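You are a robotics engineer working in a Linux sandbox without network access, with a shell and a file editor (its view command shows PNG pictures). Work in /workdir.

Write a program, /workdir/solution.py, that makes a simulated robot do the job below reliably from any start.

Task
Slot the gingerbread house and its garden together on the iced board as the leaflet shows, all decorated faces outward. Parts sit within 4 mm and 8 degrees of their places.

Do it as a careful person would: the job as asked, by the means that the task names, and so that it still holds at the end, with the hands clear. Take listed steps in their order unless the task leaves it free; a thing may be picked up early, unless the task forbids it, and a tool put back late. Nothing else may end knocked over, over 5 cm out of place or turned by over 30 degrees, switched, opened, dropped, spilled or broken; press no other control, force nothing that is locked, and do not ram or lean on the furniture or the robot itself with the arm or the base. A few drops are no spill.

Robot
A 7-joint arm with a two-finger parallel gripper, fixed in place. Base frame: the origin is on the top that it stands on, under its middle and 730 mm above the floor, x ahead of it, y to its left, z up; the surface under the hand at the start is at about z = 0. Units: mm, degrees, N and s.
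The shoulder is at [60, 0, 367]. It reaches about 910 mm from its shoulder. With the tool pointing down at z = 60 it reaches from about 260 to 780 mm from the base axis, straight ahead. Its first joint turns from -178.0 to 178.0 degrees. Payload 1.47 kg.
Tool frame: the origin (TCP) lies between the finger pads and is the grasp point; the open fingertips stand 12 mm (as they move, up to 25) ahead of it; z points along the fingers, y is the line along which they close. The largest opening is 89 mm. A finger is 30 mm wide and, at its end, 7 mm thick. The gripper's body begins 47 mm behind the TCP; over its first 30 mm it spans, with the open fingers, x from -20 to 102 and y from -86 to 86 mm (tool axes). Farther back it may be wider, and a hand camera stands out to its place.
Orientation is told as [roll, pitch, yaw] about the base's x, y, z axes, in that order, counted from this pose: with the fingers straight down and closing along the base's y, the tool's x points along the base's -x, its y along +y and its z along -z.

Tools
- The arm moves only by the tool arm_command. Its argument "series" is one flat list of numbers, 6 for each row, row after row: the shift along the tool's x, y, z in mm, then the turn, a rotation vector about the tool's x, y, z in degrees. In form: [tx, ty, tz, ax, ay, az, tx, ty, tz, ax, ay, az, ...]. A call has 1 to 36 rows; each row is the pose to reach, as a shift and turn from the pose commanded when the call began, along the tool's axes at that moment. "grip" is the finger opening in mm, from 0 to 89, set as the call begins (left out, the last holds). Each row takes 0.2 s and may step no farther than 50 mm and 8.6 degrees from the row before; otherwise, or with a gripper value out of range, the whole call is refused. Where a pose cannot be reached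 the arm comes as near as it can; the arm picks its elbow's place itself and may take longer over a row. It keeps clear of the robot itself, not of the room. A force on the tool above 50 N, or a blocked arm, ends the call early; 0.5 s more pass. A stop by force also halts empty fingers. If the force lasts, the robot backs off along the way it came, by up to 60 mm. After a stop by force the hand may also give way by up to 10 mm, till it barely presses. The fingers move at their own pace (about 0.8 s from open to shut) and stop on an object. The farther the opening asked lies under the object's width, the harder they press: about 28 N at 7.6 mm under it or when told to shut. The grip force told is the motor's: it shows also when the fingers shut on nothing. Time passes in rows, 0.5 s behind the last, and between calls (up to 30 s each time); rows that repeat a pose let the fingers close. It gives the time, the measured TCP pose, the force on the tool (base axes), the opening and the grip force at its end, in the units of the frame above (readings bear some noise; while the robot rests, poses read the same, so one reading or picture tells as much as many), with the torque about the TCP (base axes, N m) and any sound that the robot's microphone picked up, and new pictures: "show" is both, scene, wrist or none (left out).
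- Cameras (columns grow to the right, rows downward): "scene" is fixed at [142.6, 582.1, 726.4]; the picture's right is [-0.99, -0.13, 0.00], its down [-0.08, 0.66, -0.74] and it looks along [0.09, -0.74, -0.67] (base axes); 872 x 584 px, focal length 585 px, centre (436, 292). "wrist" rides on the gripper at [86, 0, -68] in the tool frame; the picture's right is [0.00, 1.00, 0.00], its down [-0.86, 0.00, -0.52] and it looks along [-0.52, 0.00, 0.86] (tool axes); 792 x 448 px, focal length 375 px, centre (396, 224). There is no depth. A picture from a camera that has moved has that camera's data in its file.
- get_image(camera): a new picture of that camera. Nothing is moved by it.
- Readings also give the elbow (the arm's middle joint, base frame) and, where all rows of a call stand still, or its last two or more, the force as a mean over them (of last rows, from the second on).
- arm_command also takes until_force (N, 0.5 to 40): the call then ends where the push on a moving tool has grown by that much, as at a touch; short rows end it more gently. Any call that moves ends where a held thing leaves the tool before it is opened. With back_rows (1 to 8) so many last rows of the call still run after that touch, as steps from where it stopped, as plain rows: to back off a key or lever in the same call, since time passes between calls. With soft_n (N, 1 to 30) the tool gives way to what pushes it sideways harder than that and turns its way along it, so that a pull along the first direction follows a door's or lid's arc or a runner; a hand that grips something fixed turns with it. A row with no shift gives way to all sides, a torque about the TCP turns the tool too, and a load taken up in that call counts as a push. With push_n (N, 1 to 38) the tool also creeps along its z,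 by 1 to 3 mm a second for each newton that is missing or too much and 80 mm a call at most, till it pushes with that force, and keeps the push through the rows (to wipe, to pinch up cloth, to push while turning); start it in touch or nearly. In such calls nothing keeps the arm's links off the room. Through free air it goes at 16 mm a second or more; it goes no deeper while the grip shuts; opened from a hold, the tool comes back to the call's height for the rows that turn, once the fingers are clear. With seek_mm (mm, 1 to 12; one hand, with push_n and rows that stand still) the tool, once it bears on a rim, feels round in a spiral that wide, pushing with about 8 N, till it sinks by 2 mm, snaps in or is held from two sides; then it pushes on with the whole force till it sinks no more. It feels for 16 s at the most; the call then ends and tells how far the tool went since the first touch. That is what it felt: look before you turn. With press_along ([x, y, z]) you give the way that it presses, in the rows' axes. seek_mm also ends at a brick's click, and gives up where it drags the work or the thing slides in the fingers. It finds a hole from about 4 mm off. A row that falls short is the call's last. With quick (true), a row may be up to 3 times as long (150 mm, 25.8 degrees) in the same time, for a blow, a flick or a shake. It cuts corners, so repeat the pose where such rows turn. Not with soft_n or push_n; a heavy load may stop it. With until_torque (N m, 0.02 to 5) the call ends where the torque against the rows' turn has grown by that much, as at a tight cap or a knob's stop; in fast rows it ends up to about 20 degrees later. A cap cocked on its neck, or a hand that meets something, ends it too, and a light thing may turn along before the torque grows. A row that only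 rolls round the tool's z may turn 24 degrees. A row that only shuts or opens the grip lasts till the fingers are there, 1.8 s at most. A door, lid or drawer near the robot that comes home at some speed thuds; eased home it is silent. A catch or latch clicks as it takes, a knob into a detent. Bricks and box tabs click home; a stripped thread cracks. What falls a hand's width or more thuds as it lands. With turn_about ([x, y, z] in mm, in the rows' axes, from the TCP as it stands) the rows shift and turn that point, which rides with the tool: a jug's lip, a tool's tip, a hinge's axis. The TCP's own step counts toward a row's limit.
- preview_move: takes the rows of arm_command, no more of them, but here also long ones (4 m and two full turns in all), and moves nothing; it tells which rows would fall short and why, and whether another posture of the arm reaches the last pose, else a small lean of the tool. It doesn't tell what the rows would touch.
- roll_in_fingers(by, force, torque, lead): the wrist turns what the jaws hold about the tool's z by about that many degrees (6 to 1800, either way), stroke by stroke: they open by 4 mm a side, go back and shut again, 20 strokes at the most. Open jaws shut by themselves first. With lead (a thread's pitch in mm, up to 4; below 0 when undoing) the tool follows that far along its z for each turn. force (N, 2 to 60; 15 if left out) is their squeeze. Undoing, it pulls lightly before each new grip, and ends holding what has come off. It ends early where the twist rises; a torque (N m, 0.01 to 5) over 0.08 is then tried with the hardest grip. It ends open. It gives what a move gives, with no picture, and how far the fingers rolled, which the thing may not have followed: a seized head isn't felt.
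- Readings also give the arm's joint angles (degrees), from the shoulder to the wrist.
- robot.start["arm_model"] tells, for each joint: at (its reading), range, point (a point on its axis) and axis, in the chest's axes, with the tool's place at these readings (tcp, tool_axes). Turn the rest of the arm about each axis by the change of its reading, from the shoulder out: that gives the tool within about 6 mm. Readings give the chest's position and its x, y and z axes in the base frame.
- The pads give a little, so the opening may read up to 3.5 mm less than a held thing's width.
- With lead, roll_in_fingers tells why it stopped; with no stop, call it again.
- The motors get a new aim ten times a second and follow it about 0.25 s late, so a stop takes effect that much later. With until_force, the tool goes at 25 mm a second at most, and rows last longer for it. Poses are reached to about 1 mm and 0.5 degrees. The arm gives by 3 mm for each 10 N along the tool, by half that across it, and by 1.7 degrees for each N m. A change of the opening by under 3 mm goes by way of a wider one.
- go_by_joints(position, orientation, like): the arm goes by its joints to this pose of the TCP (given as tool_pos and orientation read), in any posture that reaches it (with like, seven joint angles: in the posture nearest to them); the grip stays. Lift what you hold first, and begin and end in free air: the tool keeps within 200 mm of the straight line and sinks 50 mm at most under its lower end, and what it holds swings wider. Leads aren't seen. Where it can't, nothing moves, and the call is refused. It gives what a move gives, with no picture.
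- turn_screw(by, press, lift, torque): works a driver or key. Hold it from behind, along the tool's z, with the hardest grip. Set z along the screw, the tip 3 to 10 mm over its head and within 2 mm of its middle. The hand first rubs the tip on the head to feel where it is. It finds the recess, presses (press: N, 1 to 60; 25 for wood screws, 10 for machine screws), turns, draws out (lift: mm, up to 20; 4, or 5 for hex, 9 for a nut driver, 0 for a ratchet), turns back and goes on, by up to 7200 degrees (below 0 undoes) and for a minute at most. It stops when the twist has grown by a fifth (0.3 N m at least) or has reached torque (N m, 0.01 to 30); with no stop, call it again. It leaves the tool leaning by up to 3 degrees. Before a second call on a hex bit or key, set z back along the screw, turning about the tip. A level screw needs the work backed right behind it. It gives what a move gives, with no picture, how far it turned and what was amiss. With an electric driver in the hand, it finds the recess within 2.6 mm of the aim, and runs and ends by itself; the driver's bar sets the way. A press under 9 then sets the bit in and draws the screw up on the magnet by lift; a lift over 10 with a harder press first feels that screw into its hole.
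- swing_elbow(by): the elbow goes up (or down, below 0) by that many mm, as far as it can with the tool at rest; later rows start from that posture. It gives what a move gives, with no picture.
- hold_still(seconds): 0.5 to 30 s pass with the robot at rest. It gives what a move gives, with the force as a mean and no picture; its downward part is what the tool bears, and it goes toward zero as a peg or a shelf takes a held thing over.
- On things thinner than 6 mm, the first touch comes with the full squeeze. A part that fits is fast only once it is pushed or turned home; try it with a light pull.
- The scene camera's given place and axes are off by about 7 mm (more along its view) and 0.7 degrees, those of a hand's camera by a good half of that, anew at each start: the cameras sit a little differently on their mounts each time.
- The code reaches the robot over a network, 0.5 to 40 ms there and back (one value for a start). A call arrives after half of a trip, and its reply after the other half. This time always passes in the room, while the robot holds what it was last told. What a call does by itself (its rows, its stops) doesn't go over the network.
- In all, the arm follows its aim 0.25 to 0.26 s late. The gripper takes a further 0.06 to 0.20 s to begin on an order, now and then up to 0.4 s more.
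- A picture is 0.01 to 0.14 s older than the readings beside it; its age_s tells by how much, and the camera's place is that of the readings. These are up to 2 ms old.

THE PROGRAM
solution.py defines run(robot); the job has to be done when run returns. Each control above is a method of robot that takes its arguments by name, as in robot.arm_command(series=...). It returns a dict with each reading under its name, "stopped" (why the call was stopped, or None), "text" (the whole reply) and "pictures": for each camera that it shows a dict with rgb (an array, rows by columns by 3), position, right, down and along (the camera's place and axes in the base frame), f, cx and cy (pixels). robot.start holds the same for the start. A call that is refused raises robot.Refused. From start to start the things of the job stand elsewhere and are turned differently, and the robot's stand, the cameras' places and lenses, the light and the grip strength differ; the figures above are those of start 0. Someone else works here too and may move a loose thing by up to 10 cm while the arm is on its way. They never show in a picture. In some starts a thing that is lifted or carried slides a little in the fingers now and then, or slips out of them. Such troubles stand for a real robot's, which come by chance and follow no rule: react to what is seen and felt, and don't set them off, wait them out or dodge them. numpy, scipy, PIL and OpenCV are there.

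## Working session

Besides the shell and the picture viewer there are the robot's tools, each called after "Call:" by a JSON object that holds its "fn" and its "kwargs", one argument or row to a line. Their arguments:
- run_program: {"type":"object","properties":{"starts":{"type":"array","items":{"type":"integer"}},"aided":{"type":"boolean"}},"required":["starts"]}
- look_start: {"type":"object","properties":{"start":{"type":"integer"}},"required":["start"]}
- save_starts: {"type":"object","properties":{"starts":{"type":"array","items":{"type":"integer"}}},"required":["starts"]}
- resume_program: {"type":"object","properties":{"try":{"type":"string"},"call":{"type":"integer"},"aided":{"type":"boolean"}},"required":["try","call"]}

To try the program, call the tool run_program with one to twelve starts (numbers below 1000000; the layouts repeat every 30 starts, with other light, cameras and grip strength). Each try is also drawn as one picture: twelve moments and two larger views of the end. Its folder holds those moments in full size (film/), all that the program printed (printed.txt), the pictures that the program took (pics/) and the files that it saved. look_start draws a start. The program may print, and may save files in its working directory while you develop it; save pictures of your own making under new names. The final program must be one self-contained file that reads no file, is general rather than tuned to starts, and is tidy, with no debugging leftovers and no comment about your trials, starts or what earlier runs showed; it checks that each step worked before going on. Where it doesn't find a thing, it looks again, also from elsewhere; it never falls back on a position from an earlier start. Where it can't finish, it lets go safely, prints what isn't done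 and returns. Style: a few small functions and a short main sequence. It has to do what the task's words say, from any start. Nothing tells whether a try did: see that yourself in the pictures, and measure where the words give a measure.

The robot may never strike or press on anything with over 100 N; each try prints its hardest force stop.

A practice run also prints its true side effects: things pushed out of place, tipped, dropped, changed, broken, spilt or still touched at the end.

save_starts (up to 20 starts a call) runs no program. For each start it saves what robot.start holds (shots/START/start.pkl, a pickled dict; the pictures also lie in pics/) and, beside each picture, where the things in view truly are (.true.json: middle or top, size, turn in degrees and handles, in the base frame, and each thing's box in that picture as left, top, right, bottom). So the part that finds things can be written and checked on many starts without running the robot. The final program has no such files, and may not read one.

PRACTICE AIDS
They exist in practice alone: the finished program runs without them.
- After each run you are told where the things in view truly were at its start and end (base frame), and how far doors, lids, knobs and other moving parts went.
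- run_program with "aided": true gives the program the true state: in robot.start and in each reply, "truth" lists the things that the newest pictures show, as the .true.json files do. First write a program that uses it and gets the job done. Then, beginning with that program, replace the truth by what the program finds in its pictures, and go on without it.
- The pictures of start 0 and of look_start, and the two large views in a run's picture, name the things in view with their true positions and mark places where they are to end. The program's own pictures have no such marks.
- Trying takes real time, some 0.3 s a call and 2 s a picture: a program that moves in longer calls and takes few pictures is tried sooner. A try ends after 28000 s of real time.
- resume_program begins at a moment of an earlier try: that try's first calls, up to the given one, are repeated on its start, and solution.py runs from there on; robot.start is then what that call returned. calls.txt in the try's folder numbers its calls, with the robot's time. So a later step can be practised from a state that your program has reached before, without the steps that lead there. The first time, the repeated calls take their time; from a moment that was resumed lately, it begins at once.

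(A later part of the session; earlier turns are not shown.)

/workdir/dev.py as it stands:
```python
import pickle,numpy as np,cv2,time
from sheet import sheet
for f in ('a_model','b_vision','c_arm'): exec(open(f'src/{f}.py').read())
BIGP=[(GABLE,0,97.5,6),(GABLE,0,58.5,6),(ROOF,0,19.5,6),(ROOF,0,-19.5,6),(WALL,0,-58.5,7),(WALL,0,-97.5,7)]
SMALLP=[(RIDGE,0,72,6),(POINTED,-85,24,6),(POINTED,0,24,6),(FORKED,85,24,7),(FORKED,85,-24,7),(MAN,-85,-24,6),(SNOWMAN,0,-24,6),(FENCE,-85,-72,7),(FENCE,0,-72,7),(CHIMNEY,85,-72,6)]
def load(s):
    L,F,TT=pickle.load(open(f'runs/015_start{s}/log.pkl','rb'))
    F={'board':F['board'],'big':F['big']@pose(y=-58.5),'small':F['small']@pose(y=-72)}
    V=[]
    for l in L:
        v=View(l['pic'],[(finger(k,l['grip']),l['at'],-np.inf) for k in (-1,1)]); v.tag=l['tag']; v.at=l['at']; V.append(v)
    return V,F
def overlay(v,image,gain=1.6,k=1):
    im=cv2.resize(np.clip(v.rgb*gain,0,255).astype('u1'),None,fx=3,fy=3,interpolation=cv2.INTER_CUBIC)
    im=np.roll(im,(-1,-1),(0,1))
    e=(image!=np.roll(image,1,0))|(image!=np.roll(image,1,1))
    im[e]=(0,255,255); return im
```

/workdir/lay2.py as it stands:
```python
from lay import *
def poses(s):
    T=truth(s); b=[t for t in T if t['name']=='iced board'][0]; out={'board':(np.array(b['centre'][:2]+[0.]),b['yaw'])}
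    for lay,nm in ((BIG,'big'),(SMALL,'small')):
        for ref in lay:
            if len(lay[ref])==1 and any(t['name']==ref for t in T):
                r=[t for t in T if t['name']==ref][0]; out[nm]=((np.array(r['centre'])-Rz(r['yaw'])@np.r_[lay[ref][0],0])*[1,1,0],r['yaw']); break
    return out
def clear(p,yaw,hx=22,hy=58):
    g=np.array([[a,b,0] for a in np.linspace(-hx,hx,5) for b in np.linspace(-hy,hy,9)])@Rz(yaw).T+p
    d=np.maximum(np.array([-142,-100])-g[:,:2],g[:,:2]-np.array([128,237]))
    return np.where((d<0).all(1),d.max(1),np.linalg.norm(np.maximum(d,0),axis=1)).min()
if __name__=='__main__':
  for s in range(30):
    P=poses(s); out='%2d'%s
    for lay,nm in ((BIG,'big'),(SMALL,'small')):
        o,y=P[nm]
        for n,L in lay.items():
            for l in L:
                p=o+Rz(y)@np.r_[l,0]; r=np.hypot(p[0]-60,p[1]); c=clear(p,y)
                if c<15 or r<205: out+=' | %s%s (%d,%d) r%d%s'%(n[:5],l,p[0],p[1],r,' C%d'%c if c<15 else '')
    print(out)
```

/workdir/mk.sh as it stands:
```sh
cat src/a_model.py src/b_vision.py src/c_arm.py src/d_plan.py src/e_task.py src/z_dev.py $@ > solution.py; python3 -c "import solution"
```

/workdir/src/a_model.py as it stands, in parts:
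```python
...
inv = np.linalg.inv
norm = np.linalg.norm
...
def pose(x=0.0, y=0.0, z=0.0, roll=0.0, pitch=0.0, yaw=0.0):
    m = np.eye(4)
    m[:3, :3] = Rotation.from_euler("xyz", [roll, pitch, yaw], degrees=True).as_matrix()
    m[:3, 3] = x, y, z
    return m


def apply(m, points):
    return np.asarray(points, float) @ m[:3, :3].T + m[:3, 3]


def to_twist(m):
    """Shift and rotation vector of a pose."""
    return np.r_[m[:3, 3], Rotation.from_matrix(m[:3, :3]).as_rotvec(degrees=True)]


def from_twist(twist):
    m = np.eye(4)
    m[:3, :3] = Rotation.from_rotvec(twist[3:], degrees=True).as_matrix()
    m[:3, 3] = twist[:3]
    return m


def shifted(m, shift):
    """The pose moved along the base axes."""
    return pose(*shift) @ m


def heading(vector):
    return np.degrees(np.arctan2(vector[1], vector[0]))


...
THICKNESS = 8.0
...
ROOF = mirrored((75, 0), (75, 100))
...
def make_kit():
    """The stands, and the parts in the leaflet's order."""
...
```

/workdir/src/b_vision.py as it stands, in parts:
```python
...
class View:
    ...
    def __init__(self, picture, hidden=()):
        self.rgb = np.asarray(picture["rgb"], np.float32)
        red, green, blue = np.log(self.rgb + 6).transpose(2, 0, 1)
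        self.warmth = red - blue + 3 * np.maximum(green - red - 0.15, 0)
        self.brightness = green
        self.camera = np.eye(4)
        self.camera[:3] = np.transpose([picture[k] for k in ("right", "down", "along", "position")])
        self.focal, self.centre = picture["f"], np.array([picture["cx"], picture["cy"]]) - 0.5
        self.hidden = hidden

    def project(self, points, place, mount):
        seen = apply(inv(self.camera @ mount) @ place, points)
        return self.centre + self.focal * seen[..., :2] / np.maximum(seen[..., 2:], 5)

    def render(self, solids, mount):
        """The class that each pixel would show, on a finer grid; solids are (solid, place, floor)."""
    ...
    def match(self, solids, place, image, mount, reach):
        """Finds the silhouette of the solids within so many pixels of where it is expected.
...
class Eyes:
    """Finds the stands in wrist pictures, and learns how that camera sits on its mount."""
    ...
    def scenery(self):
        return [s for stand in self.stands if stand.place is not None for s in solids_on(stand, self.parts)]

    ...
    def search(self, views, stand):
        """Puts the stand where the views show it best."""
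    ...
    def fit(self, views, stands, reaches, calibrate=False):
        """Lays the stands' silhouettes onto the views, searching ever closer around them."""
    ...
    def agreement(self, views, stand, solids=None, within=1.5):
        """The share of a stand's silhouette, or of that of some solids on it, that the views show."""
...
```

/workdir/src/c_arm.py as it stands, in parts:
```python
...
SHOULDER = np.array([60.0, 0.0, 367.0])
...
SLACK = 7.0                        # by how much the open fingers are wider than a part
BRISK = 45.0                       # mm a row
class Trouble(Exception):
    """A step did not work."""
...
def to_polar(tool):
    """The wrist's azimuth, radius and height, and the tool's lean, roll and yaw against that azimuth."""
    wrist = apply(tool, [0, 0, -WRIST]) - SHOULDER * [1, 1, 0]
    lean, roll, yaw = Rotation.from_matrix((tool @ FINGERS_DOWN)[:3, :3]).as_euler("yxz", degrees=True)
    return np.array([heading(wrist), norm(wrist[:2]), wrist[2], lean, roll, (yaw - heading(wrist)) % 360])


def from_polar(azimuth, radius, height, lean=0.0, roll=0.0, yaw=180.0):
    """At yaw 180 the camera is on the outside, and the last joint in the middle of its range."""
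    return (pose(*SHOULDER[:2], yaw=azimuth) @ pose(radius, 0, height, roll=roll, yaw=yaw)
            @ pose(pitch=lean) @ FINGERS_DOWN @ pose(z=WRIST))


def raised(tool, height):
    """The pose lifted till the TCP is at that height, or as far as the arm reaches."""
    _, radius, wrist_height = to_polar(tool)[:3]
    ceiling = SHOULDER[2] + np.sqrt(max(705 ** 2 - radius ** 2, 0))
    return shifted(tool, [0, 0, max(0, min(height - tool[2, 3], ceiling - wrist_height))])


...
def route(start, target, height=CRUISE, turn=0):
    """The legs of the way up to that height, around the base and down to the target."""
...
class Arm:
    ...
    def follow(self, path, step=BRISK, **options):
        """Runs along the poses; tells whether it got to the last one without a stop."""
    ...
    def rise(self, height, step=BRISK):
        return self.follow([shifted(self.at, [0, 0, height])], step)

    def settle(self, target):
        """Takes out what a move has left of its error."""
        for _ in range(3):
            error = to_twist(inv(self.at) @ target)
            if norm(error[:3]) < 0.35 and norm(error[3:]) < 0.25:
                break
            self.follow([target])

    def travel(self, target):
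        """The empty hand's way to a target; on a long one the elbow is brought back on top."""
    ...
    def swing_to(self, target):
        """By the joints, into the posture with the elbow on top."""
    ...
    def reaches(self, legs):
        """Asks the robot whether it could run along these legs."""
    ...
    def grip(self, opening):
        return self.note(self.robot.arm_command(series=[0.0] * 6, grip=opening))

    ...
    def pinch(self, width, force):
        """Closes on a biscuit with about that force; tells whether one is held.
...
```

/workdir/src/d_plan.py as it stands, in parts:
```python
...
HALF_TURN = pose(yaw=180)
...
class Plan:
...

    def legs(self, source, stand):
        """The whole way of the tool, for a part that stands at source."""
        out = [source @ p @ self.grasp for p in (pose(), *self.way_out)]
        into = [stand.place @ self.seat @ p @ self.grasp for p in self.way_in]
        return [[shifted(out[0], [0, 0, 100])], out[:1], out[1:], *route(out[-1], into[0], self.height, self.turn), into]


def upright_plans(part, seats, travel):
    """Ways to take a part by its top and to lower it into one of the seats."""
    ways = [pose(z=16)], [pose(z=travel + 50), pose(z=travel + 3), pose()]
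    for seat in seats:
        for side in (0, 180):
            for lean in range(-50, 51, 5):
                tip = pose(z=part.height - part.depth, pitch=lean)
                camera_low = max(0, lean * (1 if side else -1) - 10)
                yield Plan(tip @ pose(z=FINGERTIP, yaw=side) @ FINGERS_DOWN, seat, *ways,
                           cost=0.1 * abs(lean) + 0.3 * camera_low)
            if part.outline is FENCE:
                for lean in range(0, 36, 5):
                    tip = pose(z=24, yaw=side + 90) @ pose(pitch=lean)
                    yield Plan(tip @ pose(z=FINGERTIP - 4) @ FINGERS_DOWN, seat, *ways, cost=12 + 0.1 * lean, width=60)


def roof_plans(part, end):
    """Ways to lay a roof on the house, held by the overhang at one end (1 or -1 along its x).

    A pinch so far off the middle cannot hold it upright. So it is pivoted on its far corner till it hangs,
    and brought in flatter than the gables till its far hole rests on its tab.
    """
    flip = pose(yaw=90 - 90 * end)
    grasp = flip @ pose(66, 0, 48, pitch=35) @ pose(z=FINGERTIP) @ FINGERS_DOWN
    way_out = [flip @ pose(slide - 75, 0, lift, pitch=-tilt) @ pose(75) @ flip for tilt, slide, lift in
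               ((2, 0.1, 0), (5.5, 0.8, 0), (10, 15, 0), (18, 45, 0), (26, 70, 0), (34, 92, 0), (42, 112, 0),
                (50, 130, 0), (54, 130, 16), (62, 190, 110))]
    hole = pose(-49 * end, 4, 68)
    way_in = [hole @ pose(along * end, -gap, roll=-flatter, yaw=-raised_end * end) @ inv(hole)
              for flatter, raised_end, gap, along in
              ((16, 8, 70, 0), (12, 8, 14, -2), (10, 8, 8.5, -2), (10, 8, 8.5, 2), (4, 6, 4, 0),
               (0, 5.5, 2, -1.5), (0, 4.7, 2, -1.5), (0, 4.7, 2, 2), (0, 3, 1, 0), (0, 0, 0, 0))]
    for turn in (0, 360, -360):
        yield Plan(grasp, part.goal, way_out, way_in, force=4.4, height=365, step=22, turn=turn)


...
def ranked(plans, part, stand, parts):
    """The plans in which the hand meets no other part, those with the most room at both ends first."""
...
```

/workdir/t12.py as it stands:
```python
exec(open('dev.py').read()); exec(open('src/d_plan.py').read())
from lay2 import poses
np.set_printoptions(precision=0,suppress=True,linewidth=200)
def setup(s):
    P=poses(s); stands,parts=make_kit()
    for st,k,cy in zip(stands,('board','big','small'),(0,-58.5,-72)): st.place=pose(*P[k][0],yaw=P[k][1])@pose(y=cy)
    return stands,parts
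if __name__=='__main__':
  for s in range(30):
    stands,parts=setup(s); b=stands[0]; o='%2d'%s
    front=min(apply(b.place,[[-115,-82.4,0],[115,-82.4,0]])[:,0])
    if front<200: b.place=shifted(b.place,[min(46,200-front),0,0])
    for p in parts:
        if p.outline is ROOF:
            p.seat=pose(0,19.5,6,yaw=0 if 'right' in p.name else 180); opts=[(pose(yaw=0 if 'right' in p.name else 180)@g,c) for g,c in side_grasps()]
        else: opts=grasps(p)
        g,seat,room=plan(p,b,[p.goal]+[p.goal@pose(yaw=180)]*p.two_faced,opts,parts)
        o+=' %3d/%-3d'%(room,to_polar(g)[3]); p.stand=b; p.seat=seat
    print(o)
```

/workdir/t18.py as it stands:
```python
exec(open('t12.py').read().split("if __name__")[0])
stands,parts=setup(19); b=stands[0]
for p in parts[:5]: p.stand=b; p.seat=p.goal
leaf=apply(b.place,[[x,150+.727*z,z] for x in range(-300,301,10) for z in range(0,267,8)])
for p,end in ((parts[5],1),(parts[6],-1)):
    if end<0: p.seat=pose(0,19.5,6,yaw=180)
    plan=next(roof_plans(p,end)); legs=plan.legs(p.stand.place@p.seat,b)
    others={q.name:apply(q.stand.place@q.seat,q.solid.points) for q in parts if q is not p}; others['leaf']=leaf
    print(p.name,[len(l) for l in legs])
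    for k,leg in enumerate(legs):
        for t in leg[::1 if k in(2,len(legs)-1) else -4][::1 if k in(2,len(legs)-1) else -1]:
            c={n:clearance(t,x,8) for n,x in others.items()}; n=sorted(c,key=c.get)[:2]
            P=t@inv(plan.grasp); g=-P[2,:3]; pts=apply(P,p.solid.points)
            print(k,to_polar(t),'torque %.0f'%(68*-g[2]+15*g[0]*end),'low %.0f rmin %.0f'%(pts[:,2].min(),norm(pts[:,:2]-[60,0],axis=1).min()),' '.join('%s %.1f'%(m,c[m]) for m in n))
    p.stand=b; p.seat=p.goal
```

```bash
cd /workdir; python3 - <<'E'
s=open('src/d_plan.py').read()
a=s.index("    way_in = [hole"); b=s.index("    for turn in")
s=s[:a]+'''    way_in = [hole @ pose(along * end, -gap, up, roll=-flatter, yaw=-raised_end * end) @ inv(hole)
              for flatter, raised_end, gap, along, up in
              ((16, 8, 75, 0, 20), (12, 8, 15, -2, 1), (10, 8, 8.5, -2, 0.5), (10, 8, 8.5, 2, 0.5), (4, 6, 4, 0, 0),
               (0, 5.5, 2, -1.5, 0), (0, 4.7, 2, -1.5, 0), (0, 4.7, 2, 2, 0), (0, 3, 1, 0, 0), (0, 0, 0, 0, 0))]
'''+s[b:]
s=s.replace("pose(66, 0, 48, pitch=35)","pose(66, 0, 48, pitch=33)")
open('src/d_plan.py','w').write(s)
s=open('src/b_vision.py').read()
s+='''
    def fit_held(self, view, part, tool, hold):
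        """The pose in the tool frame at which the view shows a held part, and the share of its silhouette found."""
        def place(x):
            return tool @ pose(z=15) @ from_twist(x) @ pose(z=-15) @ hold

        def misses(x):
            return np.r_[((view.project(points, place(x), self.mount) - found) * normals).sum(axis=1),
                         x * [0.1, 0.3, 0.1, 0.5, 0.1, 0.5]]

        slide = np.zeros(6)
        for reach in (10, 5, 2.5):
            solids = [(part.solid, place(slide), -np.inf)]
            image = view.render(self.scenery() + solids, self.mount)
            points, normals, found, count = view.match(solids, place(slide), image, self.mount, reach)
            slide = least_squares(misses, slide, loss="cauchy", f_scale=reach / 5, max_nfev=15).x
        return inv(tool) @ place(slide), (abs(misses(slide)[:-6]) < 1).sum() / max(count, 20)
'''
s=s.replace("        self.hidden = hidden\n","        self.hidden = list(hidden)\n")
open('src/b_vision.py','w').write(s)
E
cat > src/e_task.py <<'E'


# ---------------------------------------------------------------- the job

def overview(stand, yaw=180):
    """A pose from which the wrist camera takes in a whole stand."""
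    offset = stand.place[:2, 3] - SHOULDER[:2]
    lean = np.clip((norm(offset) - 400) / 12, 0, 25) if yaw == 180 else 10
    radius = norm(offset) + (38 - 9 * lean) * (yaw == 180)
    return from_polar(heading(offset), np.clip(radius, 225, 640), 540, lean, 0, yaw)


class Builder:
    def __init__(self, robot):
        self.arm = Arm(robot)
        self.stands, self.parts = make_kit()
        self.board = self.stands[0]
        self.eyes = Eyes(self.stands, self.parts)
        self.held, self.hold = None, None    # the part in the fingers and its pose in the tool frame

    def survey(self):
        """Finds the board and the racks, and calibrates the wrist camera on them."""
        arm, views = self.arm, []
        arm.follow([raised(arm.at, 400)])
        for azimuth in np.array([-66, -22, 22, 66]) * (1 if arm.at[1, 3] < 0 else -1):
            arm.swing_to(from_polar(azimuth, 248, 647, lean=33))
            views.append(arm.look())
        for stand in self.stands:
            self.eyes.search(views, stand)
        arm.grip(THICKNESS + SLACK)
        for stand in sorted(self.stands, key=lambda s: norm(s.place[:2, 3] - arm.at[:2, 3])):
            for yaw in (90, 180, 270) if stand is self.board else (180,):
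                arm.travel(overview(stand, yaw))
                views.append(arm.look())
        self.eyes.fit(views, self.stands, (14, 7, 3, 2.5), calibrate=True)
        log("survey", to_twist(self.eyes.mount), [self.eyes.agreement(views[4:], s) for s in self.stands])

    def look(self):
        """A picture in which a held part does not count as scenery."""
        view = self.arm.look()
        if self.held:
            view.hidden.append((self.held.solid, self.arm.at @ self.hold, -np.inf))
        return view

    def sight(self, stand):
        """Corrects a stand's place from one picture, and gives that picture if it was there."""
        view, before = self.look(), stand.place
        self.eyes.fit([view], [stand], (6, 3, 2.5))
        share = self.eyes.agreement([view], stand)
        log("  sight", stand.name, share, to_twist(inv(before) @ stand.place)[[0, 1, 5]])
        if self.held:
            log("  held", self.held, self.arm.at @ self.hold, self.eyes.fit_held(view, self.held, self.arm.at, self.hold))
        if share < 0.55:
            stand.place = before
            return None
        return view

    def find_again(self, stand):
        views = []
        for yaw in (180, 90, 270):
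            self.arm.travel(overview(stand, yaw))
            views.append(self.look())
            before = stand.place
            self.eyes.search(views, stand)
            self.eyes.fit(views, [stand], (3, 2.5))
            log("  find again", stand.name, self.eyes.agreement(views, stand), to_twist(inv(before) @ stand.place)[[0, 1, 5]])
            if self.eyes.agreement(views, stand) > 0.65:
                return
            stand.place = before
        raise Trouble(f"the {stand.name} is not to be found")

    def approach(self, part, stand, plans):
        """Hovers over the part, ready to follow the best of the plans that the arm can reach."""
        def hover(plan):
            self.arm.travel(shifted(part.stand.place @ part.seat @ plan.grasp, [0, 0, 100]))

        plans = ranked(plans, part, stand, self.parts)
        hover(plans[0])
        for index, plan in enumerate(plans[:40]):
            if self.arm.reaches(plan.legs(self.arm.at, part.stand.place @ part.seat, stand)):
                break
        else:
            raise Trouble(f"the arm does not reach the {part.name} and its place")
        log(part.name, "plan", index, "lean", to_polar(plan.grasp)[3:5], plan.width, plan.turn)
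        if plan is not plans[0]:
            hover(plan)
        self.arm.grip(plan.width + SLACK)
        if not self.sight(part.stand):
            self.find_again(part.stand)
            return self.approach(part, stand, plans)
        return plan

    def pick(self, part, plan):
        arm, source = self.arm, part.stand.place @ part.seat
        target = source @ plan.grasp
        arm.follow([shifted(target, [0, 0, 70])])
        if not arm.follow([target], 5, until_force=3.5):
            raise Trouble(f"the fingers met something above the {part.name}")
        arm.settle(target)
        if not arm.pinch(plan.width, plan.force):
            raise Trouble(f"the fingers get no hold of the {part.name}")
        log("  grasp", to_twist(inv(target) @ arm.at), arm.reply["grip_force"])
        stand, part.stand, self.held, self.hold = part.stand, None, part, inv(arm.at) @ source
        self.sight(stand)
        arm.follow([source @ p @ inv(self.hold) for p in plan.way_out], 5)
        self.sight(stand)

    def insert(self, part, stand, plan):
        arm = self.arm

        def tools():
            return [stand.place @ plan.seat @ p @ inv(self.hold) for p in plan.way_in]

        arm.follow(sum(route(arm.at, tools()[0], plan.height, plan.turn), []), plan.step)
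        if not self.sight(stand):
            self.find_again(stand)
            arm.follow(sum(route(arm.at, tools()[0], plan.height, plan.turn), []), plan.step)
            self.sight(stand)
        arm.follow(tools()[1:2], 5, until_force=4)
        arm.settle(tools()[1])
        done = arm.follow(tools()[2:], 2, until_force=4)
        log("  insert", done, to_twist(inv(stand.place @ plan.seat) @ arm.at @ self.hold), arm.reply["contact_force"])
        self.sight(stand)
        if not done:
            raise Trouble(f"the {part.name} does not go in")
        arm.grip(plan.width + SLACK - 2)
        part.stand, part.seat, self.held = stand, plan.seat, None
        if plan.step < BRISK:
            arm.follow([arm.at @ pose(z=-60)], 5, until_force=4)
        arm.rise(40, 10)
        arm.rise(60)
        view = self.sight(stand)
        if view:
            log("  placed", part, stand.place @ plan.seat, self.eyes.agreement([view], stand, [(part.solid, stand.place @ plan.seat, stand.top)]))

    def transfer(self, part, stand, plans):
        plan = self.approach(part, stand, plans)
        self.pick(part, plan)
        self.insert(part, stand, plan)

    def fit_in(self, part):
        if part.outline is ROOF:
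            end = 1 if part.goal[1, 0] > 0 else -1
            if part.seat[0, 0] * end < 0:
                self.transfer(part, part.stand, upright_plans(part, [pose(0, 19.5, 6, yaw=180)], 12))
            self.transfer(part, self.board, roof_plans(part, end))
        else:
            seats = [part.goal] + [part.goal @ HALF_TURN] * part.two_faced
            self.transfer(part, self.board, upright_plans(part, seats, part.travel))


def run(robot):
    builder = Builder(robot)
    try:
        builder.survey()
        for part in builder.parts:
            builder.fit_in(part)
    except Trouble as trouble:
        print("Not finished:", trouble)
E
python3 - <<'E'
s=open('/workdir/src/d_plan.py').read()
a=s.index("    def legs("); b=s.index("def upright_plans")
s=s[:a]+'''    def legs(self, start, source, stand):
        """The whole way of the tool, for a part that stands at source."""
        out = [source @ p @ self.grasp for p in (pose(), *self.way_out)]
        into = [stand.place @ self.seat @ p @ self.grasp for p in self.way_in]
        return [*route(start, shifted(out[0], [0, 0, 100]), 0), out[:1], out[1:],
                *route(out[-1], into[0], self.height, self.turn), into]


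'''+s[b:]
open('/workdir/src/d_plan.py','w').write(s)
E
cat > src/z_dev.py <<'E'


import pickle
_LOG=[]; _LOOKS=[]; _B=[]; _STATES=[]; _TRUTH=[None]
RESUME=None
def _fmt(a):
    if isinstance(a,(float,np.floating)): return '%.2f'%a
    if isinstance(a,(list,tuple,np.ndarray)): return '['+' '.join(_fmt(b) for b in a)+']'
    return str(a)
def _versus(part,at):
    c=apply(at,[0,0,part.height/2]); T=[t for t in _TRUTH[0] or [] if t['name']!='iced board' and abs(max(t['size'])-max(part.height,np.ptp(part.outline[:,0])))<12]
    if not T: return '-'
    t=min(T,key=lambda t:norm(t['centre']-c))
    if norm(t['centre']-c)>60: return '-'
    return 'true'+_fmt(np.round((t['centre']-c)@at[:3,:3],1)).replace('0 ',' ').replace('0]',']')+' yaw %.0f tilt %s'%((t['yaw']-heading(at[:,0])+90)%180-90,t['tilt'])
def log(*a):
    a=list(a); b=_B[0]
    if len(a)>2 and isinstance(a[1],Part):
        if a[0]=='  held': a[3]=_fmt(to_twist(pose(z=-15)@a[3][0]@inv(b.hold)@pose(z=15)))+' %.2f F %.1f'%(a[3][1],b.arm.reply['grip_force'])
        a[1:3]=[_versus(a[1],a[2])]
    if a[0]=='    pinch':
        if 'pinch' in _LOG[-1]: _LOG[-1]+=' %.1f/%.1f'%tuple(a[1:]); return
        a=['  pinch %.1f/%.1f'%tuple(a[1:])]
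    _LOG.append('%6.1f c%d #%d '%(b.arm.reply['clock'],b.arm.robot.calls,len(_LOOKS))+' '.join(map(_fmt,a)))
class _Robot:
    def __init__(self,robot): self.r=robot; self.start=robot.start; self.Refused=robot.Refused; self.calls=RESUME['calls'] if RESUME else 0
    def __getattr__(self,name):
        def f(**k):
            self.calls+=1
            r=getattr(self.r,name)(**k); t=r.get('text','')
            if name=='preview_move':
                if 'short' in t: log('  PREVIEW',len(k['series'])//6,t[:170])
                return r
            if r.get('pictures') and r.get('truth'): _TRUTH[0]=r['truth']
            if 'heard' in t: log('  HEARD',t[t.index('heard'):][:60].replace('\n',' '))
            if 'reach' in t or 'short' in t: log('  SHORT',t[:200].replace('\n',' '))
            elif r.get('stopped'): log('  STOP',r['stopped'][:60],r['contact_force'])
            return r
        return f
_init=Builder.__init__
def _i(self,robot): _init(self,robot); _B.append(self)
Builder.__init__=_i
def _state(b):
    return dict(places=[s.place for s in b.stands],parts=[(b.stands.index(p.stand) if p.stand else None,p.seat) for p in b.parts],load=b.hold if b.held else None,mount=b.eyes.mount,wood=b.eyes.wood,calls=b.arm.robot.calls)
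_look=Arm.look
def _l(self,*a,**k):
    v=_look(self,*a,**k); b=_B[0]
    _LOOKS.append(dict(_state(b),at=self.at,grip=self.reply['grip_width'],q=self.reply['joint angles'],pic={c:{k:x for k,x in p.items() if k!='rgb'} for c,p in self.reply['pictures'].items()},truth=self.reply.get('truth')))
    return v
Arm.look=_l
_survey=Builder.survey
def _s(b):
    if not RESUME: return _survey(b)
    for s,p in zip(b.stands,RESUME['places']): s.place=np.array(p)
    for p,(k,seat) in zip(b.parts,RESUME['parts']): p.stand=b.stands[k]; p.seat=np.array(seat)
    b.eyes.mount=np.array(RESUME['mount']); b.eyes.wood=RESUME['wood']; log('resumed')
Builder.survey=_s
_fit_in=Builder.fit_in
STOP_AT=99
def _f(b,part):
    k=b.parts.index(part)
    if RESUME and k<RESUME['next']: return
    _STATES.append(dict(_state(b),next=k))
    if k>=STOP_AT: raise SystemExit
    return _fit_in(b,part)
Builder.fit_in=_f
_run=run
def run(robot):
    try: _run(_Robot(robot))
    except SystemExit: pass
    finally:
        open('log.txt','w').write('\n'.join(_LOG)+'\n'); pickle.dump(_LOOKS,open('looks.pkl','wb')); pickle.dump(_STATES,open('states.pkl','wb'))
        print('clock',_B[0].arm.reply['clock'],'last:',_LOG[-1][:150] if _LOG else '')
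E
cat > res.py <<'E'
import sys,pickle,numpy as np
S=[s for s in pickle.load(open(f'runs/{sys.argv[1]}/states.pkl','rb')) if s['next']==int(sys.argv[2])][0]
def lit(x):
    if isinstance(x,np.ndarray): return x.tolist()
    if isinstance(x,np.floating): return float(x)
    if isinstance(x,(list,tuple)): return [lit(y) for y in x]
    if isinstance(x,dict): return {k:lit(v) for k,v in x.items()}
    return x
open('src/x_resume.py','w').write('RESUME=%r\n'%lit(S)+('STOP_AT=%s\n'%sys.argv[3] if len(sys.argv)>3 else '')); print('call',S['calls'])
E
python3 - <<'E'
import os; os.chdir('/workdir')
exec(open('t12.py').read().split("if __name__")[0])
T={s:[(round(float(st.place[0,3]),1),round(float(st.place[1,3]),1),round(float(heading(st.place[:,0])),1)) for st in setup(s)[0]] for s in range(30)}
open('src/x_prev.py','w').write('LAY=%r\n'%T+'''
def _run(robot):
    b=Builder(robot); arm=b.arm
    arm.follow([raised(arm.at,400)]); arm.grip(15); out=[]
    chunk={-455:0}.get(round(robot.start['tool_pos'][1]),None)
    chunk=sorted(LAY,key=lambda s:min(norm(np.array(LAY[s][0][:2])-t['centre'][:2]) for t in robot.start['truth'] if t['name']=='iced board'))[0]%5
    for s in [s for s in LAY if s%5==chunk]:
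        stands,parts=make_kit(); board=stands[0]; o='%2d'%s; rack=None
        for st,p in zip(stands,LAY[s]): st.place=pose(p[0],p[1],yaw=p[2])
        for part in parts:
            if part.outline is ROOF:
                end=1 if part.goal[1,0]>0 else -1; part.seat=pose(0,19.5,6,yaw=90-90*end); plans=roof_plans(part,end)
            else: plans=upright_plans(part,[part.goal]+[part.goal@HALF_TURN]*part.two_faced,part.travel)
            plans=ranked(plans,part,board,parts); log(s,part.name)
            if part.stand is not rack:
                rack=part.stand; arm.swing_to(from_polar(heading(rack.place[:2,3]-[60,0]),330,640))
            r='X'
            for i,plan in enumerate(plans[:40]):
                if arm.reaches(plan.legs(arm.at,part.stand.place@part.seat,board)):
                    r='%d%s'%(i,'w' if plan.width>8 else 't' if plan.turn else ''); break
            o+=' %4s'%(r if plans else 'none'); part.stand=board; part.seat=plan.seat if plans else part.goal
        print(o)
''')
E
sh mk.sh src/x_prev.py; python3 t18.py | sed -n 23,37p; for s in 0 1 2 3 4; do grep -c "iced board" shots/$s/pics/*.true.json; done
```

```text
shots/0/pics/000_scene.true.json:1
shots/0/pics/000_wrist.true.json:1
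shots/1/pics/000_scene.true.json:1
shots/1/pics/000_wrist.true.json:1
shots/2/pics/000_scene.true.json:1
shots/2/pics/000_wrist.true.json:1
shots/3/pics/000_scene.true.json:1
shots/3/pics/000_wrist.true.json:1
shots/4/pics/000_scene.true.json:1
shots/4/pics/000_wrist.true.json:1Traceback (most recent call last):
  File "/workdir/t18.py", line 7, in <module>
    plan=next(roof_plans(p,end)); legs=plan.legs(p.stand.place@p.seat,b)
                                       ~~~~~~~~~^^^^^^^^^^^^^^^^^^^^^^^^
TypeError: Plan.legs() missing 1 required positional argument: 'stand'
```

Call:
{"fn": "run_program", "kwargs": {
  "starts": [0,1,2,3,4],
  "aided": true
}}

```text
start 0: the program ran to its end; ended at 123 s after 370 calls; force stops 0; side effects: none; picture: runs/021_start0/film.png
truly, at the start (base frame, mm): iced board middle [292.0, -118.0, 10.0], turned -94.0 degrees; ridge biscuit middle [357.0, -483.0, 36.0], turned -110.0 degrees; door gable middle [327.0, 212.0, 63.0], turned -86.0 degrees; window gable middle [366.0, 214.0, 63.0], turned -86.0 degrees; chimney biscuit middle [192.0, -513.0, 36.0], turned -110.0 degrees; gingerbread man middle [296.0, -371.0, 44.0], turned -110.0 degrees; snowman biscuit middle [267.0, -450.0, 45.0], turned -110.0 degrees; wall biscuit middle [171.0, 201.0, 43.0], turned -86.0 degrees; roof biscuit middle [249.0, 206.0, 56.0], turned -86.0 degrees; forked tree biscuit middle [237.0, -530.0, 47.0], turned -110.0 degrees; pointed tree biscuit middle [341.0, -387.0, 51.0], turned -110.0 degrees; fence biscuit middle [251.0, -354.0, 30.0], turned -110.0 degrees; wall biscuit middle [210.0, 204.0, 43.0], turned -86.0 degrees; roof biscuit middle [288.0, 209.0, 56.0], turned -86.0 degrees; forked tree biscuit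 middle [282.0, -547.0, 47.0], turned -110.0 degrees; pointed tree biscuit middle [312.0, -467.0, 51.0], turned -110.0 degrees
truly, at the end (base frame, mm): iced board middle [292.0, -118.0, 10.0], turned -94.0 degrees; ridge biscuit middle [357.0, -483.0, 36.0], turned -110.0 degrees; door gable middle [327.0, 212.0, 63.0], turned -86.0 degrees; window gable middle [366.0, 214.0, 63.0], turned -86.0 degrees; gingerbread man middle [296.0, -371.0, 44.0], turned -110.0 degrees; snowman biscuit middle [267.0, -450.0, 45.0], turned -110.0 degrees; wall biscuit middle [171.0, 201.0, 43.0], turned -86.0 degrees; roof biscuit middle [249.0, 206.0, 56.0], turned -86.0 degrees; forked tree biscuit middle [237.0, -530.0, 47.0], turned -110.0 degrees; pointed tree biscuit middle [341.0, -387.0, 51.0], turned -110.0 degrees; fence biscuit middle [251.0, -354.0, 30.0], turned -110.0 degrees; wall biscuit middle [210.0, 204.0, 43.0], turned -86.0 degrees; roof biscuit middle [288.0, 209.0, 56.0], turned -86.0 degrees; forked tree biscuit middle [282.0, -547.0, 47.0], turned -110.0 degrees; pointed tree biscuit middle [312.0, -467.0, 51.0], turned -110.0 degrees; fence biscuit middle [222.0, -434.0, 30.0], turned -110.0 degrees
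 0    0    0    0    0    0    0    0    0    0    0    0    0    0    0    0    0
 5    0    0    0    0    0    0    0    0    0    0    0    0    0    X    0    X
10    0    0    0    0    0    0    0    0    0    0    0    0    X    0    X    0
15    0    0    0    0    0    0    0    0    0    0    1    0    X    0    0    0
20    0    0    0    0    1    0    0    0    0    0    1    1    0    X    0    0
25    0    0    0    0    0    0    0    0    0    0    1    0    X    0    X    0
clock 116.6 last:  116.6 c369 #0 25 snowman

start 1: the program ran to its end; ended at 119 s after 264 calls; force stops 0; side effects: none; picture: runs/021_start1/film.png
truly, at the start (base frame, mm): iced board middle [278.0, 28.0, 10.0], turned -88.0 degrees; ridge biscuit middle [276.0, -286.0, 36.0], turned -87.0 degrees; door gable middle [291.0, 312.0, 63.0], turned -92.0 degrees; chimney biscuit middle [137.0, -380.0, 36.0], turned -87.0 degrees; gingerbread man middle [175.0, -207.0, 44.0], turned -87.0 degrees; snowman biscuit middle [180.0, -292.0, 45.0], turned -87.0 degrees; wall biscuit middle [135.0, 317.0, 43.0], turned -92.0 degrees; roof biscuit middle [213.0, 314.0, 56.0], turned -92.0 degrees; forked tree biscuit middle [185.0, -377.0, 47.0], turned -87.0 degrees; pointed tree biscuit middle [223.0, -204.0, 51.0], turned -87.0 degrees; fence biscuit middle [127.0, -210.0, 30.0], turned -87.0 degrees; wall biscuit middle [174.0, 316.0, 43.0], turned -92.0 degrees; roof biscuit middle [252.0, 313.0, 56.0], turned -92.0 degrees; forked tree biscuit middle [233.0, -374.0, 47.0], turned -87.0 degrees; pointed tree biscuit middle [228.0, -289.0, 51.0], turned -87.0 degrees; fence biscuit middle [132.0, -295.0, 30.0], turned -87.0 degrees
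truly, at the end (base frame, mm): iced board middle [278.0, 28.0, 10.0], turned -88.0 degrees; ridge biscuit middle [276.0, -286.0, 36.0], turned -87.0 degrees; door gable middle [291.0, 312.0, 63.0], turned -92.0 degrees; window gable middle [330.0, 310.0, 63.0], turned -92.0 degrees; chimney biscuit middle [137.0, -380.0, 36.0], turned -87.0 degrees; gingerbread man middle [175.0, -207.0, 44.0], turned -87.0 degrees; snowman biscuit middle [180.0, -292.0, 45.0], turned -87.0 degrees; wall biscuit middle [135.0, 317.0, 43.0], turned -92.0 degrees; roof biscuit middle [213.0, 314.0, 56.0], turned -92.0 degrees; forked tree biscuit middle [185.0, -377.0, 47.0], turned -87.0 degrees; pointed tree biscuit middle [223.0, -204.0, 51.0], turned -87.0 degrees; fence biscuit middle [127.0, -210.0, 30.0], turned -87.0 degrees; wall biscuit middle [174.0, 316.0, 43.0], turned -92.0 degrees; roof biscuit middle [252.0, 313.0, 56.0], turned -92.0 degrees; forked tree biscuit middle [233.0, -374.0, 47.0], turned -87.0 degrees; pointed tree biscuit middle [228.0, -289.0, 51.0], turned -87.0 degrees
 1    0    0    0    0    0    0    0    0    0    0    0    0   8w    1    X    0
 6    0    0    0    0    1    0    0    0    0    0    2    2    0    X    0    0
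11    0    0    0    0    0    0    0    0    0    0    1    0   9w    0    X    0
16    0    0    0    0    0    0    0    0    0    0    0    0    0    0    0    0
21    0    0    0    0    0    0    0    0    0    0    0    0    X    0    X    0
26    0    1    0    0    0    0    0    0    0    0    0    0    0    0    0    0
clock 115.4 last:  115.4 c263 #0 26 snowman

start 2: the program ran to its end; ended at 129 s after 337 calls; force stops 0; side effects: none; picture: runs/021_start2/film.png
truly, at the start (base frame, mm): iced board middle [282.0, 51.0, 10.0], turned -87.0 degrees; ridge biscuit middle [417.0, -303.0, 36.0], turned -79.0 degrees; door gable middle [296.0, 334.0, 63.0], turned -87.0 degrees; window gable middle [334.0, 336.0, 63.0], turned -87.0 degrees; chimney biscuit middle [291.0, -413.0, 36.0], turned -79.0 degrees; gingerbread man middle [307.0, -237.0, 44.0], turned -79.0 degrees; snowman biscuit middle [323.0, -320.0, 45.0], turned -79.0 degrees; wall biscuit middle [140.0, 326.0, 43.0], turned -87.0 degrees; roof biscuit middle [218.0, 330.0, 56.0], turned -87.0 degrees; forked tree biscuit middle [339.0, -404.0, 47.0], turned -79.0 degrees; pointed tree biscuit middle [354.0, -228.0, 51.0], turned -79.0 degrees; fence biscuit middle [260.0, -246.0, 30.0], turned -79.0 degrees; wall biscuit middle [179.0, 328.0, 43.0], turned -87.0 degrees; roof biscuit middle [257.0, 332.0, 56.0], turned -87.0 degrees; forked tree biscuit middle [386.0, -395.0, 47.0], turned -79.0 degrees; pointed tree biscuit middle [370.0, -312.0, 51.0], turned -79.0 degrees
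truly, at the end (base frame, mm): iced board middle [282.0, 51.0, 10.0], turned -87.0 degrees; ridge biscuit middle [417.0, -303.0, 36.0], turned -79.0 degrees; door gable middle [296.0, 334.0, 63.0], turned -87.0 degrees; window gable middle [334.0, 336.0, 63.0], turned -87.0 degrees; chimney biscuit middle [291.0, -413.0, 36.0], turned -79.0 degrees; gingerbread man middle [307.0, -237.0, 44.0], turned -79.0 degrees; snowman biscuit middle [323.0, -320.0, 45.0], turned -79.0 degrees; wall biscuit middle [140.0, 326.0, 43.0], turned -87.0 degrees; roof biscuit middle [218.0, 330.0, 56.0], turned -87.0 degrees; forked tree biscuit middle [339.0, -404.0, 47.0], turned -79.0 degrees; pointed tree biscuit middle [354.0, -228.0, 51.0], turned -79.0 degrees; fence biscuit middle [260.0, -246.0, 30.0], turned -79.0 degrees; wall biscuit middle [179.0, 328.0, 43.0], turned -87.0 degrees; roof biscuit middle [257.0, 332.0, 56.0], turned -87.0 degrees; forked tree biscuit middle [386.0, -395.0, 47.0], turned -79.0 degrees; pointed tree biscuit middle [370.0, -312.0, 51.0], turned -79.0 degrees
 2    0    0    0    0    0    0    0    0    0    0    0    0   4w    0    0    0
 7    0    0    0    0    1    0    0    0    0    0    0    1    X    X    X    0
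12    0    0    0    0    1    0    0    0    0    0    1    1    0    X    0    0
17    0    0    0    0    0    0    0    0    0    0    1    1    0    0    0    0
22    0    0    0    0    0    0    0    0    0    0    0    0    0    X    X    X
27    0    0    0    0    0    0    0    0    0    0    0    0    0    1    0    0
clock 125.3 last:  125.3 c336 #0 27 snowman

start 3: the program ran to its end; ended at 119 s after 253 calls; force stops 0; side effects: none; picture: runs/021_start3/film.png
truly, at the start (base frame, mm): iced board middle [279.0, 40.0, 10.0], turned -98.0 degrees; ridge biscuit middle [298.0, -321.0, 36.0], turned -82.0 degrees; door gable middle [286.0, 350.0, 63.0], turned -89.0 degrees; window gable middle [325.0, 351.0, 63.0], turned -89.0 degrees; chimney biscuit middle [168.0, -426.0, 36.0], turned -82.0 degrees; gingerbread man middle [191.0, -251.0, 44.0], turned -82.0 degrees; snowman biscuit middle [203.0, -335.0, 45.0], turned -82.0 degrees; wall biscuit middle [130.0, 347.0, 43.0], turned -89.0 degrees; roof biscuit middle [208.0, 349.0, 56.0], turned -89.0 degrees; forked tree biscuit middle [216.0, -419.0, 47.0], turned -82.0 degrees; pointed tree biscuit middle [239.0, -244.0, 51.0], turned -82.0 degrees; fence biscuit middle [144.0, -257.0, 30.0], turned -82.0 degrees; wall biscuit middle [169.0, 348.0, 43.0], turned -89.0 degrees; roof biscuit middle [247.0, 349.0, 56.0], turned -89.0 degrees; forked tree biscuit middle [263.0, -412.0, 47.0], turned -82.0 degrees; pointed tree biscuit middle [251.0, -328.0, 51.0], turned -82.0 degrees
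truly, at the end (base frame, mm): iced board middle [279.0, 40.0, 10.0], turned -98.0 degrees; ridge biscuit middle [298.0, -321.0, 36.0], turned -82.0 degrees; door gable middle [286.0, 350.0, 63.0], turned -89.0 degrees; window gable middle [325.0, 351.0, 63.0], turned -89.0 degrees; chimney biscuit middle [168.0, -426.0, 36.0], turned -82.0 degrees; gingerbread man middle [191.0, -251.0, 44.0], turned -82.0 degrees; snowman biscuit middle [203.0, -335.0, 45.0], turned -82.0 degrees; wall biscuit middle [130.0, 347.0, 43.0], turned -89.0 degrees; roof biscuit middle [208.0, 349.0, 56.0], turned -89.0 degrees; forked tree biscuit middle [216.0, -419.0, 47.0], turned -82.0 degrees; pointed tree biscuit middle [239.0, -244.0, 51.0], turned -82.0 degrees; fence biscuit middle [144.0, -257.0, 30.0], turned -82.0 degrees; wall biscuit middle [169.0, 348.0, 43.0], turned -89.0 degrees; roof biscuit middle [247.0, 349.0, 56.0], turned -89.0 degrees; forked tree biscuit middle [263.0, -412.0, 47.0], turned -82.0 degrees; pointed tree biscuit middle [251.0, -328.0, 51.0], turned -82.0 degrees
 3    0    0    0    0    0    0    0    0    0    0    0    0    0    X    0    X
 8    0    0    0    0    1    0    0    0    0    0    1    1    0   0w    0    0
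13    0    0    0    0    0    X    X    0    0    0    0    0    0   2w    0    0
18    0    0    0    0    0    0    0    0    0    0    0    0    X    0    X    0
23    0    0    0    0    0    0    0    0    0    0    1    0    0    0    X    0
28    0    0    0    0    0    X    X    0    0    0    0    0    0    0    0    0
clock 114.3 last:  114.3 c252 #0 28 snowman

start 4: the program ran to its end; ended at 106 s after 255 calls; force stops 0; side effects: none; picture: runs/021_start4/film.png
truly, at the start (base frame, mm): iced board middle [248.0, 240.0, 10.0], turned -88.0 degrees; ridge biscuit middle [386.0, -117.0, 36.0], turned -104.0 degrees; door gable middle [328.0, 560.0, 63.0], turned -90.0 degrees; window gable middle [367.0, 560.0, 63.0], turned -90.0 degrees; chimney biscuit middle [225.0, -163.0, 36.0], turned -104.0 degrees; gingerbread man middle [314.0, -11.0, 44.0], turned -104.0 degrees; snowman biscuit middle [293.0, -93.0, 45.0], turned -104.0 degrees; wall biscuit middle [172.0, 560.0, 43.0], turned -90.0 degrees; roof biscuit middle [250.0, 560.0, 56.0], turned -90.0 degrees; forked tree biscuit middle [272.0, -175.0, 47.0], turned -104.0 degrees; pointed tree biscuit middle [361.0, -22.0, 51.0], turned -104.0 degrees; fence biscuit middle [268.0, 1.0, 30.0], turned -104.0 degrees; wall biscuit middle [211.0, 560.0, 43.0], turned -90.0 degrees; roof biscuit middle [289.0, 560.0, 56.0], turned -90.0 degrees; forked tree biscuit middle [318.0, -187.0, 47.0], turned -104.0 degrees; pointed tree biscuit middle [340.0, -105.0, 51.0], turned -104.0 degrees
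truly, at the end (base frame, mm): iced board middle [248.0, 240.0, 10.0], turned -88.0 degrees; ridge biscuit middle [386.0, -117.0, 36.0], turned -104.0 degrees; door gable middle [328.0, 560.0, 63.0], turned -90.0 degrees; window gable middle [367.0, 560.0, 63.0], turned -90.0 degrees; chimney biscuit middle [225.0, -163.0, 36.0], turned -104.0 degrees; gingerbread man middle [314.0, -11.0, 44.0], turned -104.0 degrees; snowman biscuit middle [293.0, -93.0, 45.0], turned -104.0 degrees; wall biscuit middle [172.0, 560.0, 43.0], turned -90.0 degrees; roof biscuit middle [250.0, 560.0, 56.0], turned -90.0 degrees; forked tree biscuit middle [272.0, -175.0, 47.0], turned -104.0 degrees; pointed tree biscuit middle [361.0, -22.0, 51.0], turned -104.0 degrees; fence biscuit middle [268.0, 1.0, 30.0], turned -104.0 degrees; wall biscuit middle [211.0, 560.0, 43.0], turned -90.0 degrees; roof biscuit middle [289.0, 560.0, 56.0], turned -90.0 degrees; forked tree biscuit middle [318.0, -187.0, 47.0], turned -104.0 degrees; pointed tree biscuit middle [340.0, -105.0, 51.0], turned -104.0 degrees
 4    0    0    0    0    1    0    0    0    0    0    2    2    0    X    0    0
 9    0    0    0    0    0    X    X    0    0    0    0    0    0    0    0    0
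14    0    0    0    0    1    0    0    0    0    0    1    1    0    X    0    X
19    0    0    0    0    1    0    0    0    0    0    1    0    0    1    0    0
24    0    0    0    0    1    0    0    0    0    0    0    0    0   0w    0    0
29    0    0    0    0    1    0    0    0    0    0    1    0    5    0    X    0
clock 100.5 last:  100.5 c254 #0 29 snowman
```

```bash
cd /workdir; cat runs/021_start?/log.txt | python3 -c "
import sys,re
cur=None;out={}
for l in sys.stdin:
    if 'PREVIEW' in l: out[cur].append(re.sub(r'would fall short: |the arm would meet the |\(1 is at the shoulder\)|degrees|; no clear.*|; another.*|\(row \d+: ','',l.split('PREVIEW')[1].strip())[:100])
    else:
        cur=' '.join(l.split()[3:]); out[cur]=[]
for k,v in out.items():
    if len(v)>=3 and ('roof' in k or k.split()[0] in('5','1','7','22','29','14','4','23')):
        print(k,len(v)); 
        for x in v[:2]+v[8:40:12]: print('    ',x)
" | head -90
```

```text
5 right fence 40
     23 row 21, 22, 23 robot's body; short by 67.0 mm and 0.0 
     29 row 27, 28, 29 robot's body; short by 56.0 mm and 0.0 
     27 row 26, 27 joint 2, 4 at its end ; short by 59.0 mm and 0.0 
     29 row 29 robot's body; short by 46.0 mm and 0.0 
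     23 row 18, 19, 20, 21, 22, 23 robot's body; short by 7.0 mm and 0.0 
5 snowman 17
     25 row 22, 23, 24, 25 robot's body; short by 19.0 mm and 0.0 
     24 row 21, 22, 23, 24 robot's body; short by 24.0 mm and 2.0 
     26 row 23, 24, 25, 26 robot's body; short by 16.0 mm and 0.0 
1 left fence 8
     27 row 23, 24, 25, 26, 27 robot's body; short by 6.0 mm and 30.0 
     26 row 23, 24, 25, 26 robot's body; short by 7.0 mm and 0.0 
1 gingerbread man 14
     28 row 28 robot's body; short by 61.0 mm and 0.0 
     26 row 26 robot's body; short by 60.0 mm and 0.0 
     24 row 9, 10, 11, 12, 13, 14 joint 2, 4 at its end ; short by 63.0 mm and 15.0 
7 left fence 40
     25 row 12, 13, 14 robot's body; short by 69.0 mm and 0.0 
     28 row 12, 13, 14, 21 joint 7 at its end ; short by 78.0 mm and 0.0 
     29 row 12, 13, 14, 15, 16, 17, 18 robot's body; short by 38.0 mm and 2.0 
     28 row 12, 13, 22 robot's body; short by 56.0 mm and 0.0 
     27 row 8, 9, 10, 11, 12, 13, 24, 25, 26, 27 joint 2, 4, 7 at its end ; short by 49.0 mm and 0.0 
7 right fence 40
     26 row 23, 24, 25, 26 robot's body; short by 1.0 mm and 11.0 
     26 row 23, 24, 25, 26 robot's body; short by 1.0 mm and 7.0 
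     24 row 23, 24 joint 2, 4 at its end ; short by 38.0 mm and 0.0 
     28 row 5, 6, 7, 8, 9, 28 joint 2, 4 at its end ; short by 21.0 mm and 3.0 
     28 row 5, 6, 7, 8, 9, 10, 28 joint 2, 4 at its end ; short by 53.0 mm and 10.0 
7 gingerbread man 16
     22 row 7, 8, 9, 10, 11 joint 2, 4 at its end ; short by 12.0 mm and 1.0 
     27 row 12, 13, 14, 15, 16 joint 2, 4 at its end ; short by 15.0 mm and 0.0 
     26 row 12, 13, 14, 15, 16, 17 joint 2, 4 at its end ; short by 30.0 mm and 2.0 
22 right fence 40
     23 row 22, 23 robot's body; short by 5.0 mm and 0.0 
     23 row 22, 23 robot's body; short by 5.0 mm and 0.0 
     27 row 24, 25, 26, 27 robot's body; short by 77.0 mm and 14.0 
     23 row 21, 22, 23 robot's body; short by 68.0 mm and 0.0 
     23 row 20, 22, 23 robot's body; short by 7.0 mm and 0.0 
22 gingerbread man 17
     27 row 7, 8, 9 joint 2, 4 at its end ; short by 84.0 mm and 0.0 
     28 row 14, 15, 16, 17 joint 2, 4 at its end ; short by 79.0 mm and 0.0 
     26 row 11, 12, 13, 14, 15, 16, 17, 18, 26 robot's body; short by 26.0 mm and 3.0 
22 snowman 17
     26 row 25, 26 joint 2, 4 at its end ; short by 41.0 mm and 0.0 
     26 row 25, 26 joint 2, 4 at its end ; short by 84.0 mm and 0.0 
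     25 row 24, 25 robot's body; short by 59.0 mm and 0.0 
13 right roof 3
     26 row 12, 13, 22, 23, 24 the arm is stretched; short by 12.0 mm and 2.0 
     28 row 10, 11, 25, 26 the arm is stretched; short by 10.0 mm and 2.0 
13 left roof 3
     28 row 12, 13 the arm is stretched; short by 12.0 mm and 2.0 
     28 row 9, 10 the arm is stretched; short by 9.0 mm and 2.0 
23 gingerbread man 8
     22 row 22 robot's body; short by 41.0 mm and 0.0 
     22 row 22 robot's body; short by 38.0 mm and 0.0 
28 right roof 3
     25 row 7, 8, 9, 10, 11 joint 2, 4 at its end ; short by 33.0 mm and 7.0 
     27 row 5, 6, 7, 8, 24 joint 2, 4 at its end ; short by 34.0 mm and 7.0 
28 left roof 3
     24 row 5, 6, 7, 8 joint 2, 4 at its end ; short by 34.0 mm and 7.0 
     28 row 7, 8, 9, 10, 11 joint 2, 4 at its end ; short by 33.0 mm and 7.0 
4 right fence 40
     28 row 11, 25, 26, 27, 28 the arm can't take that pose from this posture; short by 33.0 mm and 0.0 
     27 row 10, 11, 25, 26, 27 joint 7 at its end ; short by 32.0 mm and 0.0 
     25 row 19, 20, 21, 22, 23, 24, 25 robot's body; short by 4.0 mm and 27.0 
     25 row 24, 25 joint 4, 7 at its end ; short by 80.0 mm and 0.0 
     24 row 22, 23, 24 robot's body; short by 14.0 mm and 0.0 
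9 right roof 3
     24 row 9, 10 the arm is stretched; short by 14.0 mm and 3.0 
     26 row 7, 8 the arm is stretched; short by 13.0 mm and 3.0 
9 left roof 3
     25 row 9, 10 the arm is stretched; short by 14.0 mm and 3.0 
     29 row 7, 8 the arm is stretched; short by 13.0 mm and 3.0 
14 right fence 40
     27 row 25, 26, 27 robot's body; short by 74.0 mm and 0.0 
     27 row 25, 26, 27 robot's body; short by 118.0 mm and 0.0 
     25 row 25 robot's body; short by 61.0 mm and 0.0 
     23 row 23 robot's body; short by 63.0 mm and 0.0 
     29 row 24, 25, 26, 27, 28, 29 robot's body; short by 36.0 mm and 0.0 
14 snowman 17
     24 row 24 robot's body; short by 34.0 mm and 0.0 
     23 row 22, 23 joint 4, 7 at its end ; short by 30.0 mm and 0.0 
     25 row 22, 23, 24, 25 robot's body; short by 58.0 mm and 0.0 
29 left fence 5
     27 row 14 the arm can't take that pose from this posture; short by 6.0 mm and 0.0 
     26 row 11 robot's body; short by 6.0 mm and 0.0 
29 gingerbread man 17
     28 row 11, 12, 13 joint 2, 4 at its end ; short by 78.0 mm and 0.0 
     27 row 14, 15, 16 joint 2, 4 at its end ; short by 79.0 mm and 0.0 
```

```bash
cd /workdir; python3 - <<'E'
exec(open('t12.py').read().split("if __name__")[0])
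for s in range(30):
    stands,parts=setup(s); b=stands[0]; o='%2d'%s
    for p in parts[7:]+parts[:2]+parts[5:6]:
        c=apply(p.stand.place@p.seat,[0,0,0]); r=norm(c[:2]-[60,0])
        if (c[0]<205 and -170<c[1]<300) or r<205: o+=' %s(%.0f,%.0f r%.0f h%.0f)'%(p.name.replace('gingerbread ','').replace('left ','l').replace('right ','r')[:7],c[0],c[1],r,heading(p.stand.place[:,0]))
    o+=' ||'
    for p in parts[12:]:
        c=apply(b.place@p.goal,[0,0,0]); r=norm(c[:2]-[60,0])
        o+=' %.0f,%.0f'%(c[0],c[1]) if (c[0]<205 and -170<c[1]<300) or r<205 else ' -'
    print(o)
E
```

```text
 0 lwall(171,200 r229 h-86) || 218,2 - 213,-70 -
 1 || 192,140 200,-90 194,67 197,-17
 2 || 194,162 206,-68 198,89 202,5
 3 || - 181,-62 203,93 192,10
 4 rfence(246,-82 r204 h-104) || - 170,122 164,279 167,195
 5 || 201,160 165,-67 189,88 176,5
 6 || - 173,133 167,290 170,206
 7 lpointe(247,-23 r188 h-67) lfence(158,-60 r115 h-67) rfence(191,-138 r191 h-67) man(202,-41 r148 h-67) || - 164,133 186,288 175,205
 8 lfence(213,52 r161 h-76) rfence(233,-31 r176 h-76) || - 184,207 - 175,279
 9 || - - - -
10 lwall(157,243 r261 h-89) rwall(196,243 r279 h-89) || 172,44 - 176,-29 180,-113
11 || 175,147 203,-81 184,75 194,-9
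12 chimney(178,-169 r206 h-110) lfence(236,-9 r176 h-110) rfence(207,-89 r171 h-110) || - 187,105 184,262 185,178
13 lfence(207,-31 r150 h-110) rfence(178,-111 r162 h-110) man(252,-47 r198 h-110) || - - - -
14 lfence(251,-7 r191 h-90) || - 157,106 159,263 158,179
15 lfence(155,-116 r150 h-102) man(202,-126 r190 h-102) || - 223,22 - 218,94
16 || - 214,-71 208,86 211,2
17 lfence(202,-147 r204 h-119) || - - - -
18 || 186,70 170,-159 181,-2 175,-86
19 chimney(192,-168 r214 h-94) lfence(204,2 r144 h-94) rfence(198,-83 r161 h-94) man(252,-2 r192 h-94) || - - - -
20 rfence(234,-98 r200 h-120) || - 183,107 167,263 175,180
21 || 173,-14 - 178,-87 -
22 lfence(122,-163 r174 h-74) man(168,-150 r185 h-74) || 182,235 190,5 184,162 187,78
23 || 200,55 - 192,-18 184,-101
24 rfence(260,-17 r201 h-86) || - 192,222 - 187,294
25 lwall(162,299 r316 h-88) || 169,103 189,-126 175,31 183,-53
26 lwall(230,53 r179 h-86) || 201,-152 - - -
27 || 206,111 190,-118 201,39 195,-45
28 || 225,99 - 226,26 227,-58
29 lfence(182,-92 r152 h-65) man(225,-72 r180 h-65) || - - - -
```

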